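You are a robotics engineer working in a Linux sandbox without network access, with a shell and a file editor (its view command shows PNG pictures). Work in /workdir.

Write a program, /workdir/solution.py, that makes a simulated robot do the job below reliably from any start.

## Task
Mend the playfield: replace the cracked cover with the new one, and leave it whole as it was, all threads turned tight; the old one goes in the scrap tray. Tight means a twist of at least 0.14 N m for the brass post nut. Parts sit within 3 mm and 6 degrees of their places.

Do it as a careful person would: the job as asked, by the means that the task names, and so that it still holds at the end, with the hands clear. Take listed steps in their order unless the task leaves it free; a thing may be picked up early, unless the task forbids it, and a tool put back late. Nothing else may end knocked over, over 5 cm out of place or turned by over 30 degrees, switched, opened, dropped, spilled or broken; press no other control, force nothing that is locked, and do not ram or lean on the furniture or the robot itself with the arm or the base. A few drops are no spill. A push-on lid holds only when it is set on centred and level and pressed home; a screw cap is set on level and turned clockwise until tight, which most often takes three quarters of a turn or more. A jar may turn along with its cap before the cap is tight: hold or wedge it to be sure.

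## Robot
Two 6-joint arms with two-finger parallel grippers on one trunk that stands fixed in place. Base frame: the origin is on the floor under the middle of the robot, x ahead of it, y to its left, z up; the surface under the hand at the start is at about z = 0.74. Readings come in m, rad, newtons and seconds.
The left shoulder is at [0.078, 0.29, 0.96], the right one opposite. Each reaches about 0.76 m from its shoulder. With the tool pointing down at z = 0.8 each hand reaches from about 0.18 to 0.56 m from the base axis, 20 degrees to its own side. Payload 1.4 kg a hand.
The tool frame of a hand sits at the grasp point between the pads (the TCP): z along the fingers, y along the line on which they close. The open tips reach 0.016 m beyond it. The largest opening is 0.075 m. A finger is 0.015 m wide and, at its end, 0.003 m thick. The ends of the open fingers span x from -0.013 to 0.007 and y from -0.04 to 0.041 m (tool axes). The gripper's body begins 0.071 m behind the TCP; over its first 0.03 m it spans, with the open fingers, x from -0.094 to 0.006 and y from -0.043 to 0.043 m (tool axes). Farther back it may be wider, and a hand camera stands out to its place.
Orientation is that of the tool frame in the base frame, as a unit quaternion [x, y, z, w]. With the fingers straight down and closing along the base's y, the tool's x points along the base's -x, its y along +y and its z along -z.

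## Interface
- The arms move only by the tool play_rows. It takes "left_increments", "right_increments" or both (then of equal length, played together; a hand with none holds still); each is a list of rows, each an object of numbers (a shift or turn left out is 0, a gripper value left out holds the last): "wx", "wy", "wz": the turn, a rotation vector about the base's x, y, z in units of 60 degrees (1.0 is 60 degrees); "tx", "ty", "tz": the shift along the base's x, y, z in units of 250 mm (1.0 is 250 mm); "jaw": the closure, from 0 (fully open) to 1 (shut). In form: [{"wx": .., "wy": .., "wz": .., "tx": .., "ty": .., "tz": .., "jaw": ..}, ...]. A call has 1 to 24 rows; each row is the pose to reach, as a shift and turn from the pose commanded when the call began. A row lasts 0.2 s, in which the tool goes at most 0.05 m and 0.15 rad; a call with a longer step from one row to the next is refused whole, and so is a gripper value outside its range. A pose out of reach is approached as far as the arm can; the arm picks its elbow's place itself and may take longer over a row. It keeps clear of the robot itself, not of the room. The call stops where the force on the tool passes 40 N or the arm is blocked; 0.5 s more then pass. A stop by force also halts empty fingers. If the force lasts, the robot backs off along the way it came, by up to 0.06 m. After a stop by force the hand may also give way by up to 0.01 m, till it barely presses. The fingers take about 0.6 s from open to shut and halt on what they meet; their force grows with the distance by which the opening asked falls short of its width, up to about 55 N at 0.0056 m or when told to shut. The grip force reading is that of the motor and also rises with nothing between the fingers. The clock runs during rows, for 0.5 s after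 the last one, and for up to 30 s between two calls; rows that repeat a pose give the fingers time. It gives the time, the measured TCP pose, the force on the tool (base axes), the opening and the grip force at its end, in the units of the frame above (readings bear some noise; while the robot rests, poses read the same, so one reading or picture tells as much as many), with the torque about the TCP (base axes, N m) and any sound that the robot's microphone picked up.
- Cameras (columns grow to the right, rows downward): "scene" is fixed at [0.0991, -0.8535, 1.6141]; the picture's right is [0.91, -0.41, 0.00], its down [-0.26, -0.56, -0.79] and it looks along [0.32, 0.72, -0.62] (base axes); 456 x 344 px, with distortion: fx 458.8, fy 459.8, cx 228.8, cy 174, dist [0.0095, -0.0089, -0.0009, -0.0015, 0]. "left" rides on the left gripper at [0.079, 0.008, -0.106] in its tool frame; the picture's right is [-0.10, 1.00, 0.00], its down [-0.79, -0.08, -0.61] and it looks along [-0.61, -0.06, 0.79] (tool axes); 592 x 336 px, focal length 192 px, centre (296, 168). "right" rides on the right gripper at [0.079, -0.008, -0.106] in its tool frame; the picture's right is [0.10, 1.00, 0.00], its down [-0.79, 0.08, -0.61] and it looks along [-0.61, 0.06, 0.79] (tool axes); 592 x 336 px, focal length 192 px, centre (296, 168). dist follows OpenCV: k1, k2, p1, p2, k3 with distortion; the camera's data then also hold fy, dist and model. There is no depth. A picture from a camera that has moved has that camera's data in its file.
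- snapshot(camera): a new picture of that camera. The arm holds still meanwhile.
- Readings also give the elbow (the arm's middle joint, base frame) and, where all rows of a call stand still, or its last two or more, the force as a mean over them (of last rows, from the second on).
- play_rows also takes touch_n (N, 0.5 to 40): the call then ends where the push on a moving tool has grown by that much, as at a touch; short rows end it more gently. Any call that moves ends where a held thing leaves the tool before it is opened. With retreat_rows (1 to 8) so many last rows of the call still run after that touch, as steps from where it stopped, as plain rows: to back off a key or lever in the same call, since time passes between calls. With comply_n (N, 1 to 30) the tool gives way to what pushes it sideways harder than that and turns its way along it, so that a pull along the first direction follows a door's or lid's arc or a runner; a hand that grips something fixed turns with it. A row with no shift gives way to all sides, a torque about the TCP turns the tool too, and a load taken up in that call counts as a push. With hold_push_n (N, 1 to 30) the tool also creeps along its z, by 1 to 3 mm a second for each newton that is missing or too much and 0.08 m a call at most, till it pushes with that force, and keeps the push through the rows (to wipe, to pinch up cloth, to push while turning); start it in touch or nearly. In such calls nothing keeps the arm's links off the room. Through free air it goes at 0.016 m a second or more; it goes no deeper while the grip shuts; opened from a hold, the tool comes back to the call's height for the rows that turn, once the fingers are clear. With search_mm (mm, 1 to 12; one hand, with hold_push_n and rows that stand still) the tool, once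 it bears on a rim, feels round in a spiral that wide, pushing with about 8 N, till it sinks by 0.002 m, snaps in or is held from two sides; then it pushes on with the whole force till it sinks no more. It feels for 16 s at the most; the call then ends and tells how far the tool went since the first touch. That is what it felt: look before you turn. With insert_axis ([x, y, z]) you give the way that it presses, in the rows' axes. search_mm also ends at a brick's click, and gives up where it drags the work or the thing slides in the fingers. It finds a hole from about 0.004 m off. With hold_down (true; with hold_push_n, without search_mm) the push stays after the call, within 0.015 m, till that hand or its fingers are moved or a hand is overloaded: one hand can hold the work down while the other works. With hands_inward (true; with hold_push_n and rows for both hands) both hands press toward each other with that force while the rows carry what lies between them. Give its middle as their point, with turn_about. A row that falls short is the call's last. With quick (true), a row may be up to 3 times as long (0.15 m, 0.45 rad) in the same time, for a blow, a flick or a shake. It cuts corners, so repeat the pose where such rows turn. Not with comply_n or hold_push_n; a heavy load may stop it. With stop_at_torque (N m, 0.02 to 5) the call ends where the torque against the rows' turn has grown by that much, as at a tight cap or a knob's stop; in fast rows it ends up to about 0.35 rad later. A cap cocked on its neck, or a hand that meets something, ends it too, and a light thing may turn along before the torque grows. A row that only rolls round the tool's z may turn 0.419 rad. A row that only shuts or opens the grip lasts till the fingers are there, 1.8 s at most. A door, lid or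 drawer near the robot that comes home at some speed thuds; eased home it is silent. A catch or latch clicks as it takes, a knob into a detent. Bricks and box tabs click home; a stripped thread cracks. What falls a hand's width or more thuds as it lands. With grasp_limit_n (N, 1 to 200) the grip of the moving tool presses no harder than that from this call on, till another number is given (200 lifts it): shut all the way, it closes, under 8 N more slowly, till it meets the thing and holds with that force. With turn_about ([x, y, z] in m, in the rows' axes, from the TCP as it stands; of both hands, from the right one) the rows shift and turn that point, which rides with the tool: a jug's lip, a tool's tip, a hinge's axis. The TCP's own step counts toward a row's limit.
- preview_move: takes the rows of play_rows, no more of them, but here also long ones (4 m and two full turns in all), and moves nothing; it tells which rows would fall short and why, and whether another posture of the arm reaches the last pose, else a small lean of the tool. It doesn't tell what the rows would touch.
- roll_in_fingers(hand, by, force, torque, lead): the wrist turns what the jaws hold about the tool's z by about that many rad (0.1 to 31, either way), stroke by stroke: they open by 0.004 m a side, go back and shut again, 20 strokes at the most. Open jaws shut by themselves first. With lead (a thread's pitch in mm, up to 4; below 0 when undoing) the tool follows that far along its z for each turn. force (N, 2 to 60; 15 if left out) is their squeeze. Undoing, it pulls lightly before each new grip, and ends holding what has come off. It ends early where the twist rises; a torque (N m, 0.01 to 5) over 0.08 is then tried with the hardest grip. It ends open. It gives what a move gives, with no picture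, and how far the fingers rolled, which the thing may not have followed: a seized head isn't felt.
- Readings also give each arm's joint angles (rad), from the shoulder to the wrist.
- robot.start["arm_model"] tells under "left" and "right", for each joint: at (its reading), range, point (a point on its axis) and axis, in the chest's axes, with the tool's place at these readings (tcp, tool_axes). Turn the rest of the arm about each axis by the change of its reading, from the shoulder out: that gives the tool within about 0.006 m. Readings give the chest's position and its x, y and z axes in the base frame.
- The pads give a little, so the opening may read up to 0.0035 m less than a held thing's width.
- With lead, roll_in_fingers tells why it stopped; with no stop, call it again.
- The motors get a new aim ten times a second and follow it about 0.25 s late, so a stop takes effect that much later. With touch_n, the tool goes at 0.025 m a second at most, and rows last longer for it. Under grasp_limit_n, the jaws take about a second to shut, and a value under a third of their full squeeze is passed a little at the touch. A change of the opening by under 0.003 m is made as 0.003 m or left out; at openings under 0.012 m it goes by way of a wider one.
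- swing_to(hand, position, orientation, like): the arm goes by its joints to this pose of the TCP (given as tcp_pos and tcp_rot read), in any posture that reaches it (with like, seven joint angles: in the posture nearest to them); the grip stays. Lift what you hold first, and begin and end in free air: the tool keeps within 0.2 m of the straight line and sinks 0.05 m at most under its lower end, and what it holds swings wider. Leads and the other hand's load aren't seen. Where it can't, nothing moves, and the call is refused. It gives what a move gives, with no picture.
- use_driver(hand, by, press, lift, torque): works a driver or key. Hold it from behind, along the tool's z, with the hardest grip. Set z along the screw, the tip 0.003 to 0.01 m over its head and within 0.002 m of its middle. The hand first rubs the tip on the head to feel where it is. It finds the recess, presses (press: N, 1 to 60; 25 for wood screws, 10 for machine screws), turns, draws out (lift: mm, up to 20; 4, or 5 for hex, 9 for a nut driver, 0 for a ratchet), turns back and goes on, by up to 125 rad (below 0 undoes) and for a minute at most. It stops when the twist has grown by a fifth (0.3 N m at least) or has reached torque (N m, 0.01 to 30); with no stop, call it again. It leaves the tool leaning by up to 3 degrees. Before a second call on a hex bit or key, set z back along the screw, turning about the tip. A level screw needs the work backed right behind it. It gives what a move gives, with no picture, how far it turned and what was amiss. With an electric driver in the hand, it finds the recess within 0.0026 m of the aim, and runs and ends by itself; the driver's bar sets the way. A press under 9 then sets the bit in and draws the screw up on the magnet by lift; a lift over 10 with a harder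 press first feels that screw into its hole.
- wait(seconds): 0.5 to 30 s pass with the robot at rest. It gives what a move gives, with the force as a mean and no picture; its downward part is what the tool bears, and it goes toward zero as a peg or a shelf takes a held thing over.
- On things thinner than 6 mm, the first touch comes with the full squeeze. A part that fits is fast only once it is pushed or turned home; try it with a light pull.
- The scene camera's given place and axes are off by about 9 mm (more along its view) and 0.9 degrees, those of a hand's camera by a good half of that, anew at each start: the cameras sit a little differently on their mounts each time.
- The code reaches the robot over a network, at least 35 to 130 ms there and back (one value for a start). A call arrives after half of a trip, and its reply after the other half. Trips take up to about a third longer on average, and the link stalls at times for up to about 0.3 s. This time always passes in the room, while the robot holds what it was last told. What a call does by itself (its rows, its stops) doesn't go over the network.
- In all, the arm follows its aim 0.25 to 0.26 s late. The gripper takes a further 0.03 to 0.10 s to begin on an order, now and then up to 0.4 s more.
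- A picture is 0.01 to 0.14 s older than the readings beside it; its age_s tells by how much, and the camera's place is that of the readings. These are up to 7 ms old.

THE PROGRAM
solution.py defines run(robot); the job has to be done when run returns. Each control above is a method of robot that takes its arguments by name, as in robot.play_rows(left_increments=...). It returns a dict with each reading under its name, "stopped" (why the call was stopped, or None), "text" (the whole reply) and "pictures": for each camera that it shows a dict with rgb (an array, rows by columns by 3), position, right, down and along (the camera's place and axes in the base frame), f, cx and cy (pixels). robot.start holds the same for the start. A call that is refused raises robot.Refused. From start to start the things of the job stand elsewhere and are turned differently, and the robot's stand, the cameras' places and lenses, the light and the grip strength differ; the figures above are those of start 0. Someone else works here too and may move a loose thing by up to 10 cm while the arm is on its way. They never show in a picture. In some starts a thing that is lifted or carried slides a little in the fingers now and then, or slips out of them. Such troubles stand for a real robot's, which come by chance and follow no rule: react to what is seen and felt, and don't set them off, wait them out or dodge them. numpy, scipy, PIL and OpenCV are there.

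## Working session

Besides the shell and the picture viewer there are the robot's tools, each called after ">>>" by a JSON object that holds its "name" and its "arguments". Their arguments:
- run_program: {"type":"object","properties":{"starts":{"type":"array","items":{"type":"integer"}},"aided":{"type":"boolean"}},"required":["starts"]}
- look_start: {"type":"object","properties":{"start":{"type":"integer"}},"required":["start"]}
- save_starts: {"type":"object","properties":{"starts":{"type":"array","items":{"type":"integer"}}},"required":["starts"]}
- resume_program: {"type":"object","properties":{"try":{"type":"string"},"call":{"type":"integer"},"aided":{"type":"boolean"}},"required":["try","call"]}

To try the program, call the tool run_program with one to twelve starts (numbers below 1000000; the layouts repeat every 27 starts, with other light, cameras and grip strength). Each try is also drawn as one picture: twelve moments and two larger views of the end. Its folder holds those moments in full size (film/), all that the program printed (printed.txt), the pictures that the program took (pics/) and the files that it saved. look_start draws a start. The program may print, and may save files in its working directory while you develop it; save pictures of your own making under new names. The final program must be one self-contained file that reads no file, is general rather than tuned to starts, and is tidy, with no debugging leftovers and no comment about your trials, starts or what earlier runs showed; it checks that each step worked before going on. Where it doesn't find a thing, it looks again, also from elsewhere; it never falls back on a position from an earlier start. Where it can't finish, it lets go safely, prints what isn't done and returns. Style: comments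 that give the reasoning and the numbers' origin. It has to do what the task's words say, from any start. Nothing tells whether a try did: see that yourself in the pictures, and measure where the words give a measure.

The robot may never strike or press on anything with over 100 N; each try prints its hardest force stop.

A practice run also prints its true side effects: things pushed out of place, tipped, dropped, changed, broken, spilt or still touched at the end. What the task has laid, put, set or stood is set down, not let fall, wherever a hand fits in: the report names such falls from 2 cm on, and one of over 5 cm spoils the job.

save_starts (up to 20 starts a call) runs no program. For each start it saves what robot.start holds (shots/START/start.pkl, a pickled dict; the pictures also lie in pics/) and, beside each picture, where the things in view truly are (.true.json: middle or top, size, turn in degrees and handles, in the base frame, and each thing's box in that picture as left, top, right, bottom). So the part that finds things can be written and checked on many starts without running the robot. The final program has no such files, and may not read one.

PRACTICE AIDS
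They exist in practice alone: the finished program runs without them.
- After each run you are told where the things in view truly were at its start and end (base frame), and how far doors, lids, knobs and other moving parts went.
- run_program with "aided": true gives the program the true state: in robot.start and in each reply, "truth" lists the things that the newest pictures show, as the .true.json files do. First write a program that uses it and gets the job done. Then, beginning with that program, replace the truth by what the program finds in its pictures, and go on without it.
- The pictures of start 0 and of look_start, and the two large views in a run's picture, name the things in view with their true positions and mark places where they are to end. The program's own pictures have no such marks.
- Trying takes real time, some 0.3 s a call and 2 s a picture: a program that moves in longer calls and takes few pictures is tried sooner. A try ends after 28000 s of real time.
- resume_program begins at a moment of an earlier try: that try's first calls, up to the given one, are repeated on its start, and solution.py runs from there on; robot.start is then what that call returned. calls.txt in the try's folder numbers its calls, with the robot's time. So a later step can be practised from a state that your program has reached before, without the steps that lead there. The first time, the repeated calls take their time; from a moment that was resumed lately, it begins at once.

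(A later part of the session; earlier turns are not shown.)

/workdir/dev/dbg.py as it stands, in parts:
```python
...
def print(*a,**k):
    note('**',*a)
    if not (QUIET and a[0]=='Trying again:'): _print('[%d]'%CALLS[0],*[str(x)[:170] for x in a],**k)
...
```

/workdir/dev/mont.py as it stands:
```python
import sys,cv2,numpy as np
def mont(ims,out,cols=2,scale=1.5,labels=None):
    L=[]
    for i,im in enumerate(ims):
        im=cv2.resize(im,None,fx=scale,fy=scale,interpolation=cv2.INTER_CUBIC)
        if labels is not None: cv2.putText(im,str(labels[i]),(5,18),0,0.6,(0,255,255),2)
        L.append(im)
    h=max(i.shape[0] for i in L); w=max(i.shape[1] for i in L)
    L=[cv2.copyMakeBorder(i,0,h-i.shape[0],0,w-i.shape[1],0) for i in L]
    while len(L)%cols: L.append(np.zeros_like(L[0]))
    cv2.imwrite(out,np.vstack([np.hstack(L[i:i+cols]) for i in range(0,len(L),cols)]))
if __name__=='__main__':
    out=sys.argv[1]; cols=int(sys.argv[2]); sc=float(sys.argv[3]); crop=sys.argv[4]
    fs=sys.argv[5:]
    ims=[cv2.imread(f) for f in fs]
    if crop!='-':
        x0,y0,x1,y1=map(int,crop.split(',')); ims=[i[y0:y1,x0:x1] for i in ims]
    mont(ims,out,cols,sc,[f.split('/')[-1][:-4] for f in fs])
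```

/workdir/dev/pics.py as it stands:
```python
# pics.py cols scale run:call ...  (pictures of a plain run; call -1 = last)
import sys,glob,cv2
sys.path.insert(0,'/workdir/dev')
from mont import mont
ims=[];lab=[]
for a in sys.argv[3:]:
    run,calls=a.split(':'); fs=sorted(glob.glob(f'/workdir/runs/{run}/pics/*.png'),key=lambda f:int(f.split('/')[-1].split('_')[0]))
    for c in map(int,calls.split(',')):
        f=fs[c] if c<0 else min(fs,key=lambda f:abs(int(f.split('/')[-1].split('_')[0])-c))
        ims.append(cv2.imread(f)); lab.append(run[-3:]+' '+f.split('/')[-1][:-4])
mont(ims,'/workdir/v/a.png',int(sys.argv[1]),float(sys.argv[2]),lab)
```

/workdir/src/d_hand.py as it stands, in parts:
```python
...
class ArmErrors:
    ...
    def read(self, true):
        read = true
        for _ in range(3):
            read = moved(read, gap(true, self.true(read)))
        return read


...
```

>>> {"name": "run_program", "arguments": {"starts": [495,496,499,489,492,501,502,487,493,510,506,490]}}

```text
start 495: the program ran to its end; ended at 989 s after 429 calls; force stops 0; side effects: none; picture: runs/057_start495/film.png
truly, at the start (base frame, m): new cover middle [0.335, 0.184, 0.755], turned -85.0 degrees; brass post nut middle [0.543, 0.084, 0.803], turned -78.0 degrees; brass post nut middle [0.445, 0.027, 0.803], turned -78.0 degrees; cracked cover middle [0.494, 0.056, 0.794], turned -78.0 degrees; scrap top [0.535, -0.176, 0.744], turned -78.0 degrees; cover rest middle [0.328, 0.189, 0.747], turned -85.0 degrees; scrap tray middle [0.535, -0.176, 0.752], turned -78.0 degrees; long shooter spring middle [0.573, -0.434, 0.784], turned -78.0 degrees
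truly, at the end (base frame, m): new cover middle [0.493, 0.056, 0.794], turned -78.0 degrees; brass post nut middle [0.543, 0.084, 0.803], turned -85.0 degrees; brass post nut middle [0.445, 0.027, 0.803], turned -64.0 degrees; cracked cover middle [0.536, -0.18, 0.745], turned -79.0 degrees; scrap top [0.535, -0.176, 0.744], turned -78.0 degrees; long shooter spring middle [0.573, -0.434, 0.784], turned -78.0 degrees; cover rest middle [0.328, 0.189, 0.747], turned -85.0 degrees; short barrel spring middle [0.583, -0.482, 0.759], turned -78.0 degrees; spring peg block middle [0.583, -0.482, 0.75], turned -78.0 degrees; shooter rod middle [0.621, -0.669, 0.841], turned -78.0 degrees
A nut is tight: it holds 0.18 N m.
A nut is tight: it holds 0.21 N m.
A nut is tight: it holds 0.24 N m.
A nut is tight: it holds 0.23 N m.

start 496: the program ran to its end; ended at 961 s after 412 calls; force stops 0; side effects: none; picture: runs/057_start496/film.png
truly, at the start (base frame, m): new cover middle [0.518, 0.351, 0.755], turned -56.0 degrees; brass post nut middle [0.579, 0.19, 0.803], turned -78.0 degrees; brass post nut middle [0.48, 0.133, 0.803], turned -78.0 degrees; cracked cover middle [0.529, 0.162, 0.794], turned -78.0 degrees; scrap top [0.571, -0.07, 0.744], turned -78.0 degrees; cover rest middle [0.509, 0.353, 0.747], turned -56.0 degrees; scrap tray middle [0.571, -0.07, 0.752], turned -78.0 degrees
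truly, at the end (base frame, m): new cover middle [0.529, 0.162, 0.794], turned -78.0 degrees; brass post nut middle [0.579, 0.19, 0.803], turned 5.0 degrees; brass post nut middle [0.48, 0.133, 0.803], turned -58.0 degrees; cracked cover middle [0.572, -0.078, 0.745], turned -78.0 degrees; scrap top [0.571, -0.07, 0.744], turned -78.0 degrees; cover rest middle [0.509, 0.353, 0.747], turned -56.0 degrees; long shooter spring middle [0.608, -0.327, 0.784], turned -78.0 degrees; short barrel spring middle [0.618, -0.376, 0.759], turned -78.0 degrees; brass shooter collar middle [0.628, -0.425, 0.755], turned -78.0 degrees; spring peg block middle [0.618, -0.376, 0.75], turned -78.0 degrees
A nut is tight: it holds 0.25 N m.
A nut is tight: it holds 0.22 N m.
A nut is tight: it holds 0.23 N m.
A nut is tight: it holds 0.20 N m.

start 499: the program ran to its end; ended at 1206 s after 509 calls; force stops 0; side effects: none; picture: runs/057_start499/film.png
truly, at the start (base frame, m): new cover middle [0.489, 0.161, 0.755], turned -62.0 degrees; brass post nut middle [0.543, 0.013, 0.803], turned -78.0 degrees; brass post nut middle [0.445, -0.044, 0.803], turned -78.0 degrees; cracked cover middle [0.494, -0.015, 0.794], turned -78.0 degrees; scrap top [0.535, -0.247, 0.744], turned -78.0 degrees; cover rest middle [0.48, 0.163, 0.747], turned -62.0 degrees; scrap tray middle [0.535, -0.247, 0.752], turned -78.0 degrees
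truly, at the end (base frame, m): new cover middle [0.493, -0.015, 0.794], turned -78.0 degrees; brass post nut middle [0.543, 0.013, 0.803], turned 25.0 degrees; brass post nut middle [0.445, -0.044, 0.803], turned -36.0 degrees; cracked cover middle [0.536, -0.252, 0.745], turned -78.0 degrees; scrap top [0.535, -0.247, 0.744], turned -78.0 degrees; long shooter spring middle [0.573, -0.504, 0.784], turned -78.0 degrees; spring peg block middle [0.583, -0.553, 0.75], turned -78.0 degrees; brass shooter collar middle [0.593, -0.602, 0.755], turned -78.0 degrees; scrap tray middle [0.535, -0.247, 0.752], turned -78.0 degrees; cover rest middle [0.48, 0.163, 0.747], turned -62.0 degrees
A nut is tight: it holds 0.21 N m.
A nut is tight: it holds 0.24 N m.
A nut is tight: it holds 0.24 N m.
A nut is tight: it holds 0.23 N m.

start 489: the program ran to its end; ended at 855 s after 377 calls; force stops 0; side effects: none; picture: runs/057_start489/film.png
truly, at the start (base frame, m): new cover middle [0.491, 0.381, 0.755], turned -66.0 degrees; brass post nut middle [0.543, 0.226, 0.803], turned -78.0 degrees; brass post nut middle [0.445, 0.169, 0.803], turned -78.0 degrees; cracked cover middle [0.494, 0.197, 0.794], turned -78.0 degrees; scrap top [0.535, -0.034, 0.744], turned -78.0 degrees; cover rest middle [0.482, 0.384, 0.747], turned -66.0 degrees; scrap tray middle [0.535, -0.034, 0.752], turned -78.0 degrees; long shooter spring middle [0.573, -0.292, 0.784], turned -78.0 degrees
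truly, at the end (base frame, m): new cover middle [0.494, 0.197, 0.794], turned -78.0 degrees; brass post nut middle [0.543, 0.226, 0.803], turned -64.0 degrees; brass post nut middle [0.445, 0.169, 0.803], turned -70.0 degrees; cracked cover middle [0.537, -0.039, 0.745], turned -79.0 degrees; scrap top [0.535, -0.034, 0.744], turned -78.0 degrees; cover rest middle [0.482, 0.384, 0.747], turned -66.0 degrees; brass shooter collar middle [0.593, -0.39, 0.755], turned -78.0 degrees; short barrel spring middle [0.583, -0.341, 0.759], turned -78.0 degrees; long shooter spring middle [0.573, -0.292, 0.784], turned -78.0 degrees; spring peg block middle [0.583, -0.341, 0.75], turned -78.0 degrees
A nut is tight: it holds 0.21 N m.
A nut is tight: it holds 0.22 N m.
A nut is tight: it holds 0.24 N m.
A nut is tight: it holds 0.26 N m.

start 492: the program ran to its end; ended at 829 s after 365 calls; force stops 0; side effects: none; picture: runs/057_start492/film.png
truly, at the start (base frame, m): new cover middle [0.381, 0.187, 0.755], turned -101.0 degrees; brass post nut middle [0.508, 0.049, 0.803], turned -78.0 degrees; brass post nut middle [0.409, -0.008, 0.803], turned -78.0 degrees; cracked cover middle [0.459, 0.02, 0.794], turned -78.0 degrees; scrap top [0.5, -0.211, 0.744], turned -78.0 degrees; cover rest middle [0.375, 0.195, 0.747], turned -101.0 degrees; scrap tray middle [0.5, -0.211, 0.752], turned -78.0 degrees; playfield leaflet middle [0.698, 0.034, 0.873], turned -78.0 degrees
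truly, at the end (base frame, m): new cover middle [0.459, 0.02, 0.794], turned -79.0 degrees; brass post nut middle [0.409, -0.008, 0.803], turned -61.0 degrees; long shooter spring middle [0.538, -0.469, 0.784], turned -78.0 degrees; spring peg block middle [0.548, -0.518, 0.75], turned -78.0 degrees; brass shooter collar middle [0.558, -0.567, 0.755], turned -78.0 degrees; cover rest middle [0.375, 0.195, 0.747], turned -101.0 degrees; shooter rod middle [0.586, -0.704, 0.841], turned -78.0 degrees; scrap tray middle [0.5, -0.211, 0.752], turned -78.0 degrees
A nut is tight: it holds 0.23 N m.
A nut is tight: it holds 0.20 N m.
A nut is tight: it holds 0.22 N m.
A nut is tight: it holds 0.22 N m.

start 501: the program ran to its end; ended at 1158 s after 500 calls; force stops 0; side effects: none; picture: runs/057_start501/film.png
truly, at the start (base frame, m): new cover middle [0.329, 0.163, 0.755], turned -45.0 degrees; brass post nut middle [0.543, 0.084, 0.803], turned -78.0 degrees; brass post nut middle [0.445, 0.027, 0.803], turned -78.0 degrees; cracked cover middle [0.494, 0.056, 0.794], turned -78.0 degrees; scrap top [0.535, -0.176, 0.744], turned -78.0 degrees; cover rest middle [0.319, 0.162, 0.747], turned -45.0 degrees; scrap tray middle [0.535, -0.176, 0.752], turned -78.0 degrees; long shooter spring middle [0.573, -0.434, 0.784], turned -78.0 degrees
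truly, at the end (base frame, m): new cover middle [0.494, 0.055, 0.794], turned -79.0 degrees; brass post nut middle [0.543, 0.084, 0.803], turned -69.0 degrees; brass post nut middle [0.445, 0.027, 0.803], turned -78.0 degrees; cracked cover middle [0.536, -0.179, 0.745], turned -78.0 degrees; scrap top [0.535, -0.176, 0.744], turned -78.0 degrees; long shooter spring middle [0.573, -0.434, 0.784], turned -78.0 degrees; spring peg block middle [0.583, -0.482, 0.75], turned -78.0 degrees; cover rest middle [0.319, 0.162, 0.747], turned -45.0 degrees; shooter rod middle [0.621, -0.669, 0.841], turned -78.0 degrees; scrap tray middle [0.535, -0.176, 0.752], turned -78.0 degrees
A nut is tight: it holds 0.20 N m.
A nut is tight: it holds 0.23 N m.
A nut is tight: it holds 0.22 N m.
A nut is tight: it holds 0.22 N m.

start 502: the program ran to its end; ended at 1185 s after 458 calls; force stops 0; side effects: none; picture: runs/057_start502/film.png
truly, at the start (base frame, m): new cover middle [0.474, 0.173, 0.755], turned -115.0 degrees; brass post nut middle [0.543, 0.013, 0.803], turned -78.0 degrees; brass post nut middle [0.445, -0.044, 0.803], turned -78.0 degrees; cracked cover middle [0.494, -0.015, 0.794], turned -78.0 degrees; scrap top [0.535, -0.247, 0.744], turned -78.0 degrees; cover rest middle [0.47, 0.181, 0.747], turned -115.0 degrees; scrap tray middle [0.535, -0.247, 0.752], turned -78.0 degrees
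truly, at the end (base frame, m): new cover middle [0.494, -0.016, 0.794], turned -78.0 degrees; brass post nut middle [0.543, 0.013, 0.803], turned -67.0 degrees; brass post nut middle [0.445, -0.044, 0.803], turned -51.0 degrees; cracked cover middle [0.536, -0.252, 0.745], turned -78.0 degrees; scrap top [0.535, -0.247, 0.744], turned -78.0 degrees; spring peg block middle [0.583, -0.553, 0.75], turned -78.0 degrees; brass shooter collar middle [0.593, -0.602, 0.755], turned -78.0 degrees; scrap tray middle [0.535, -0.247, 0.752], turned -78.0 degrees; cover rest middle [0.47, 0.181, 0.747], turned -115.0 degrees
A nut is tight: it holds 0.21 N m.
A nut is tight: it holds 0.22 N m.
A nut is tight: it holds 0.20 N m.
A nut is tight: it holds 0.20 N m.

start 487: the program ran to its end; ended at 857 s after 369 calls; force stops 0; side effects: none; picture: runs/057_start487/film.png
truly, at the start (base frame, m): new cover middle [0.487, 0.285, 0.755], turned -48.0 degrees; brass post nut middle [0.508, 0.119, 0.803], turned -78.0 degrees; brass post nut middle [0.409, 0.062, 0.803], turned -78.0 degrees; cracked cover middle [0.459, 0.091, 0.794], turned -78.0 degrees; scrap top [0.5, -0.14, 0.744], turned -78.0 degrees; cover rest middle [0.478, 0.284, 0.747], turned -48.0 degrees; scrap tray middle [0.5, -0.14, 0.752], turned -78.0 degrees; playfield leaflet middle [0.698, 0.104, 0.873], turned -78.0 degrees
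truly, at the end (base frame, m): new cover middle [0.459, 0.091, 0.794], turned -78.0 degrees; brass post nut middle [0.508, 0.119, 0.803], turned -58.0 degrees; brass post nut middle [0.409, 0.062, 0.803], turned -81.0 degrees; cracked cover middle [0.503, -0.146, 0.745], turned -78.0 degrees; long shooter spring middle [0.538, -0.398, 0.784], turned -78.0 degrees; short barrel spring middle [0.548, -0.447, 0.759], turned -78.0 degrees; cover rest middle [0.478, 0.284, 0.747], turned -48.0 degrees; spring peg block middle [0.548, -0.447, 0.75], turned -78.0 degrees; shooter rod middle [0.586, -0.633, 0.841], turned -78.0 degrees
A nut is tight: it holds 0.22 N m.
A nut is tight: it holds 0.20 N m.
A nut is tight: it holds 0.24 N m.
A nut is tight: it holds 0.24 N m.

start 493: the program ran to its end; ended at 870 s after 401 calls; force stops 0; side effects: none; picture: runs/057_start493/film.png
truly, at the start (base frame, m): new cover middle [0.328, 0.283, 0.755], turned -71.0 degrees; brass post nut middle [0.508, 0.19, 0.803], turned -78.0 degrees; brass post nut middle [0.409, 0.133, 0.803], turned -78.0 degrees; cracked cover middle [0.459, 0.162, 0.794], turned -78.0 degrees; scrap top [0.5, -0.07, 0.744], turned -78.0 degrees; cover rest middle [0.32, 0.287, 0.747], turned -71.0 degrees; scrap tray middle [0.5, -0.07, 0.752], turned -78.0 degrees; long shooter spring middle [0.538, -0.327, 0.784], turned -78.0 degrees; playfield leaflet middle [0.698, 0.175, 0.873], turned -78.0 degrees
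truly, at the end (base frame, m): new cover middle [0.458, 0.162, 0.794], turned -78.0 degrees; brass post nut middle [0.508, 0.19, 0.803], turned -64.0 degrees; brass post nut middle [0.409, 0.133, 0.803], turned -70.0 degrees; cracked cover middle [0.506, -0.075, 0.745], turned -78.0 degrees; scrap top [0.5, -0.07, 0.744], turned -78.0 degrees; cover rest middle [0.32, 0.287, 0.747], turned -71.0 degrees; long shooter spring middle [0.538, -0.327, 0.784], turned -78.0 degrees; brass shooter collar middle [0.558, -0.425, 0.755], turned -78.0 degrees; short barrel spring middle [0.548, -0.376, 0.759], turned -78.0 degrees; spring peg block middle [0.548, -0.376, 0.75], turned -78.0 degrees; shooter housing middle [0.616, -0.709, 0.762], turned -78.0 degrees
A nut is tight: it holds 0.21 N m.
A nut is tight: it holds 0.22 N m.
A nut is tight: it holds 0.21 N m.
A nut is tight: it holds 0.21 N m.

start 510: the program ran to its end; ended at 876 s after 400 calls; force stops 0; side effects: none; picture: runs/057_start510/film.png
truly, at the start (base frame, m): new cover middle [0.249, 0.313, 0.755], turned -70.0 degrees; brass post nut middle [0.472, 0.226, 0.803], turned -78.0 degrees; brass post nut middle [0.374, 0.169, 0.803], turned -78.0 degrees; cracked cover middle [0.423, 0.197, 0.794], turned -78.0 degrees; scrap top [0.465, -0.034, 0.744], turned -78.0 degrees; cover rest middle [0.24, 0.316, 0.747], turned -70.0 degrees; scrap tray middle [0.465, -0.034, 0.752], turned -78.0 degrees; playfield leaflet middle [0.663, 0.211, 0.873], turned -78.0 degrees; long shooter spring middle [0.502, -0.292, 0.784], turned -78.0 degrees
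truly, at the end (base frame, m): new cover middle [0.423, 0.196, 0.794], turned -78.0 degrees; brass post nut middle [0.472, 0.226, 0.803], turned -65.0 degrees; brass post nut middle [0.374, 0.169, 0.803], turned -67.0 degrees; cracked cover middle [0.46, -0.039, 0.745], turned -78.0 degrees; scrap top [0.465, -0.034, 0.744], turned -78.0 degrees; cover rest middle [0.24, 0.316, 0.747], turned -70.0 degrees; brass shooter collar middle [0.522, -0.39, 0.755], turned -78.0 degrees; short barrel spring middle [0.512, -0.341, 0.759], turned -78.0 degrees; long shooter spring middle [0.502, -0.292, 0.784], turned -78.0 degrees; spring peg block middle [0.512, -0.341, 0.75], turned -78.0 degrees; shooter housing middle [0.581, -0.674, 0.762], turned -78.0 degrees
A nut is tight: it holds 0.22 N m.
A nut is tight: it holds 0.21 N m.
A nut is tight: it holds 0.24 N m.
A nut is tight: it holds 0.23 N m.

start 506: the program ran to its end; ended at 944 s after 413 calls; force stops 0; side effects: none; picture: runs/057_start506/film.png
truly, at the start (base frame, m): new cover middle [0.382, 0.22, 0.755], turned -50.0 degrees; brass post nut middle [0.543, 0.084, 0.803], turned -78.0 degrees; brass post nut middle [0.445, 0.027, 0.803], turned -78.0 degrees; cracked cover middle [0.494, 0.056, 0.794], turned -78.0 degrees; scrap top [0.535, -0.176, 0.744], turned -78.0 degrees; cover rest middle [0.373, 0.22, 0.747], turned -50.0 degrees; scrap tray middle [0.535, -0.176, 0.752], turned -78.0 degrees
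truly, at the end (base frame, m): new cover middle [0.495, 0.055, 0.794], turned -79.0 degrees; brass post nut middle [0.543, 0.084, 0.803], turned -33.0 degrees; brass post nut middle [0.445, 0.027, 0.803], turned -72.0 degrees; cracked cover middle [0.537, -0.179, 0.745], turned -78.0 degrees; scrap top [0.535, -0.175, 0.744], turned -78.0 degrees; long shooter spring middle [0.573, -0.434, 0.784], turned -78.0 degrees; cover rest middle [0.373, 0.22, 0.747], turned -50.0 degrees; short barrel spring middle [0.583, -0.482, 0.759], turned -78.0 degrees; spring peg block middle [0.583, -0.482, 0.75], turned -78.0 degrees; shooter rod middle [0.621, -0.669, 0.841], turned -78.0 degrees; scrap tray middle [0.535, -0.175, 0.752], turned -78.0 degrees
A nut is tight: it holds 0.23 N m.
A nut is tight: it holds 0.25 N m.
A nut is tight: it holds 0.27 N m.
A nut is tight: it holds 0.27 N m.

start 490: the program ran to its end; ended at 875 s after 400 calls; force stops 0; side effects: none; picture: runs/057_start490/film.png
truly, at the start (base frame, m): new cover middle [0.385, 0.274, 0.755], turned -88.0 degrees; brass post nut middle [0.508, 0.119, 0.803], turned -78.0 degrees; brass post nut middle [0.409, 0.062, 0.803], turned -78.0 degrees; cracked cover middle [0.459, 0.091, 0.794], turned -78.0 degrees; scrap top [0.5, -0.14, 0.744], turned -78.0 degrees; cover rest middle [0.378, 0.279, 0.747], turned -88.0 degrees; scrap tray middle [0.5, -0.14, 0.752], turned -78.0 degrees; playfield leaflet middle [0.698, 0.104, 0.873], turned -78.0 degrees
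truly, at the end (base frame, m): new cover middle [0.459, 0.091, 0.794], turned -79.0 degrees; brass post nut middle [0.508, 0.119, 0.803], turned -66.0 degrees; brass post nut middle [0.409, 0.062, 0.803], turned -76.0 degrees; cracked cover middle [0.501, -0.144, 0.745], turned -78.0 degrees; cover rest middle [0.378, 0.279, 0.747], turned -88.0 degrees; long shooter spring middle [0.538, -0.398, 0.784], turned -78.0 degrees; short barrel spring middle [0.548, -0.447, 0.759], turned -78.0 degrees; spring peg block middle [0.548, -0.447, 0.75], turned -78.0 degrees; shooter rod middle [0.586, -0.633, 0.841], turned -78.0 degrees
A nut is tight: it holds 0.20 N m.
A nut is tight: it holds 0.26 N m.
A nut is tight: it holds 0.20 N m.
A nut is tight: it holds 0.23 N m.
```

```bash
cd /workdir; python3 dev/pics.py 3 .9 057_start492:-1,-3,-5,-7,-8,-9
```

```text
(no output)
```

View /workdir/v/a.png

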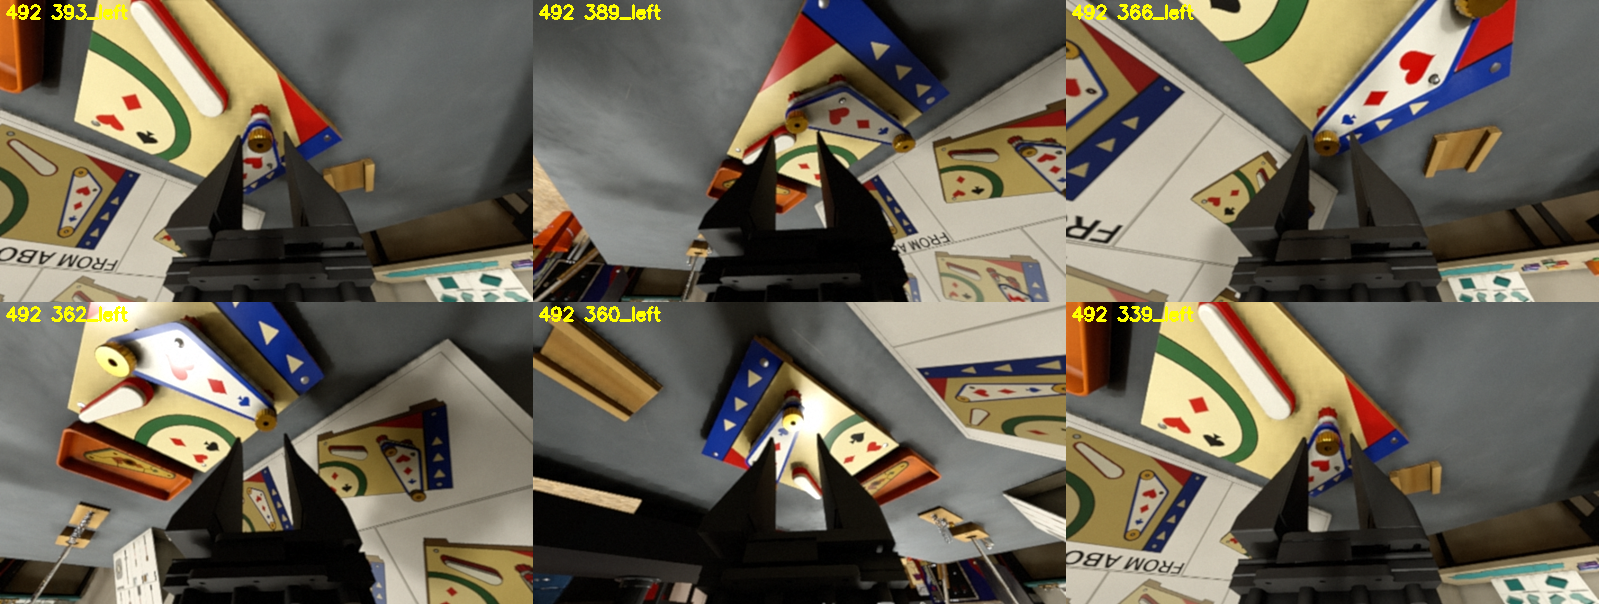

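```bash
cd /workdir && cat > dev/t40.py <<'EOF'
import pickle,glob,numpy as np
for p in sorted(glob.glob('runs/0[1-5]*/log.pkl')):
    try: tr=open(p.replace('log.pkl','trace.txt')).read()
    except: continue
    if 'put_nut_on' not in tr: continue
    L=pickle.load(open(p,'rb'))
    rows=[]
    for e in L:
        if not e.get('truth') or e['tag'] not in('put_nut_on','retighten'): continue
        N=sorted([t for t in e['truth'] if t['name']=='brass post nut' and t['centre'][2]>.8 and t['centre'][2]<.8095],key=lambda t:-t['centre'][0])
        r=[(round(t['centre'][0],2),round(t['centre'][2]*1e3-800,1),round(t['yaw'])) for t in N]
        if r and (not rows or r!=rows[-1]): rows.append(r)
    if rows:
        far=max(x[0] for r in rows for x in r)
        out={}
        for r in rows:
            for x in r:
                k='far' if far-x[0]<.04 else 'near'
                if not out.get(k) or out[k][-1]!=x[1:]: out.setdefault(k,[]).append(x[1:])
        print(p[5:17],{k:v[-5:] for k,v in out.items()})
EOF
python3 dev/t40.py | cut -c1-230
```

```text
014_start0/l {'far': [(3.0, -32), (3.0, -46)], 'near': [(3.0, -73)]}
014_start10/ {'far': [(3.0, -45), (3.0, -60)], 'near': [(3.0, 160), (3.0, -61), (3.0, -62), (3.0, -31)]}
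014_start7/l {'far': [(3.0, -52), (3.0, -60)], 'near': [(3.0, 145), (3.0, 144)]}
015_start101 {'far': [(3.0, -33), (8.0, -19), (3.0, -5), (3.0, -27)], 'near': [(3.0, -97), (9.0, -79), (3.0, -82)]}
015_start102 {'far': [(3.0, -64), (8.0, -46), (3.0, -36), (3.0, -42)], 'near': [(3.0, -65), (9.0, -46), (3.0, -49)]}
015_start103 {'far': [(3.0, -47), (8.0, -34), (3.0, -22), (3.0, -33)], 'near': [(4.0, -64), (9.0, -46), (3.0, -50)]}
015_start104 {'far': [(3.0, -12), (8.0, 2), (3.0, 15), (3.0, 3)], 'near': [(3.0, -63), (9.0, -45), (3.0, -50)]}
015_start106 {'far': [(3.0, -157), (8.0, -139), (3.0, -125), (3.0, -134)], 'near': [(3.0, -63), (8.0, -44), (3.0, -44)]}
015_start107 {'far': [(4.0, -68), (8.0, -51), (3.0, -38), (3.0, -47)], 'near': [(3.0, -64), (8.0, -46), (3.0, -47)]}
015_start108 {'far': [(3.0, 79), (8.0, 89), (3.0, 98), (3.0, 86)], 'near': [(3.0, -62), (9.0, -44), (3.0, -47)]}
015_start109 {'far': [(3.0, -60), (8.0, -43), (3.0, -29), (3.0, -40)], 'near': [(3.0, -65), (8.0, -46), (3.0, -48)]}
015_start110 {'far': [(3.0, -66), (8.0, -52), (3.0, -40), (3.0, -49)], 'near': [(3.0, -57), (8.0, -39), (3.0, -49)]}
015_start111 {'far': [(3.0, -65), (8.0, -47), (3.0, -34), (3.0, -44)], 'near': [(3.0, -61), (8.0, -43), (3.0, -47)]}
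024_start253 {'far': [(3.0, 28), (8.0, 40), (3.0, 55), (3.0, 39)], 'near': [(5.0, -73), (8.0, -55), (3.0, -50)]}
026_start297 {'far': [(3.0, -36), (8.0, -26), (3.0, -14), (3.0, -33)], 'near': [(3.0, -62), (8.0, -44), (3.0, -49)]}
026_start300 {'far': [(3.0, -62), (8.0, -44), (3.0, -29), (3.0, -46)], 'near': [(3.0, -70), (8.0, -51), (3.0, -53)]}
026_start303 {'far': [(3.0, -67), (8.0, -48), (3.0, -37), (3.0, -57)], 'near': [(3.0, -65), (8.0, -47), (3.0, -50)]}
026_start304 {'far': [(3.0, -58), (8.0, -43), (3.0, -29), (3.0, -42)], 'near': [(3.0, -67), (8.0, -49), (3.0, -47)]}
026_start305 {'far': [(3.0, -67), (8.0, -49), (3.0, -36), (3.0, -58)], 'near': [(3.0, -63), (8.0, -45), (3.0, -46)]}
026_start307 {'far': [(3.0, -37), (8.0, -28), (3.0, -13), (3.0, -29)], 'near': [(3.0, -67), (8.0, -52), (3.0, -52)]}
026_start308 {'far': [(3.0, -69), (8.0, -52), (3.0, -39), (3.0, -49)], 'near': [(3.0, -61), (9.0, -44), (3.0, -49)]}
026_start309 {'far': [(3.0, -64), (8.0, -48), (3.0, -34), (3.0, -50)], 'near': [(3.0, -63), (8.0, -45), (3.0, -47)]}
026_start310 {'far': [(3.0, 32), (8.0, 43), (3.0, 52), (3.0, 39)], 'near': [(3.0, -30), (8.0, -17), (3.0, -21)]}
026_start313 {'far': [(3.0, -62), (8.0, -53), (3.0, -41), (3.0, -53)], 'near': [(3.0, -21), (8.0, -9), (3.0, -13)]}
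026_start321 {'far': [(3.0, -64), (8.0, -46), (3.0, -34), (3.0, -56)], 'near': [(3.0, -59), (8.0, -40), (3.0, -42)]}
028_start298 {'far': [(3.0, -68), (8.0, -51), (3.0, -37), (3.0, -49)], 'near': [(3.0, -65), (8.0, -45), (3.0, -50)]}
031_start253 {'far': [(3.0, 27), (8.0, 39), (3.0, 55), (3.0, 39), (3.0, 25)], 'near': [(4.0, -66), (8.0, -51), (3.0, -46), (3.0, -73)]}
031_start297 {'far': [(3.0, -40), (8.0, -28), (3.0, -17), (3.0, -30), (3.0, -44)], 'near': [(3.0, -60), (8.0, -43), (3.0, -49), (3.0, -57)]}
031_start304 {'far': [(3.0, -57), (8.0, -40), (3.0, -26), (3.0, -40), (3.0, -55)], 'near': [(3.0, -65), (8.0, -46), (3.0, -46), (3.0, -62)]}
031_start307 {'far': [(3.0, -41), (8.0, -35), (3.0, -23), (3.0, -37), (3.0, -51)], 'near': [(3.0, -60), (8.0, -42), (3.0, -42), (3.0, -59)]}
031_start310 {'far': [(3.0, 33), (8.0, 44), (3.0, 54), (3.0, 33), (3.0, 25)], 'near': [(3.0, -29), (8.0, -16), (3.0, -21), (3.0, -32)]}
031_start321 {'far': [(3.0, -65), (8.0, -47), (3.0, -34), (3.0, -48), (3.0, -62)], 'near': [(4.0, -59), (8.0, -42), (3.0, -43), (3.0, -59)]}
048_start438 {'far': [(3.0, -67), (8.0, -50), (3.0, -37), (3.0, -53), (3.0, -69)], 'near': [(3.0, -58), (8.0, -40), (3.0, -45), (3.0, -55)]}
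055_start474 {'far': [(3.0, -42), (8.0, -35), (3.0, -22), (3.0, -30), (3.0, -53)], 'near': [(5.0, -62), (9.0, -44), (3.0, -49), (3.0, -58)]}
```

```bash
cd /workdir; cmp solution.py old/final_056.py
```

```text
(no output)
```

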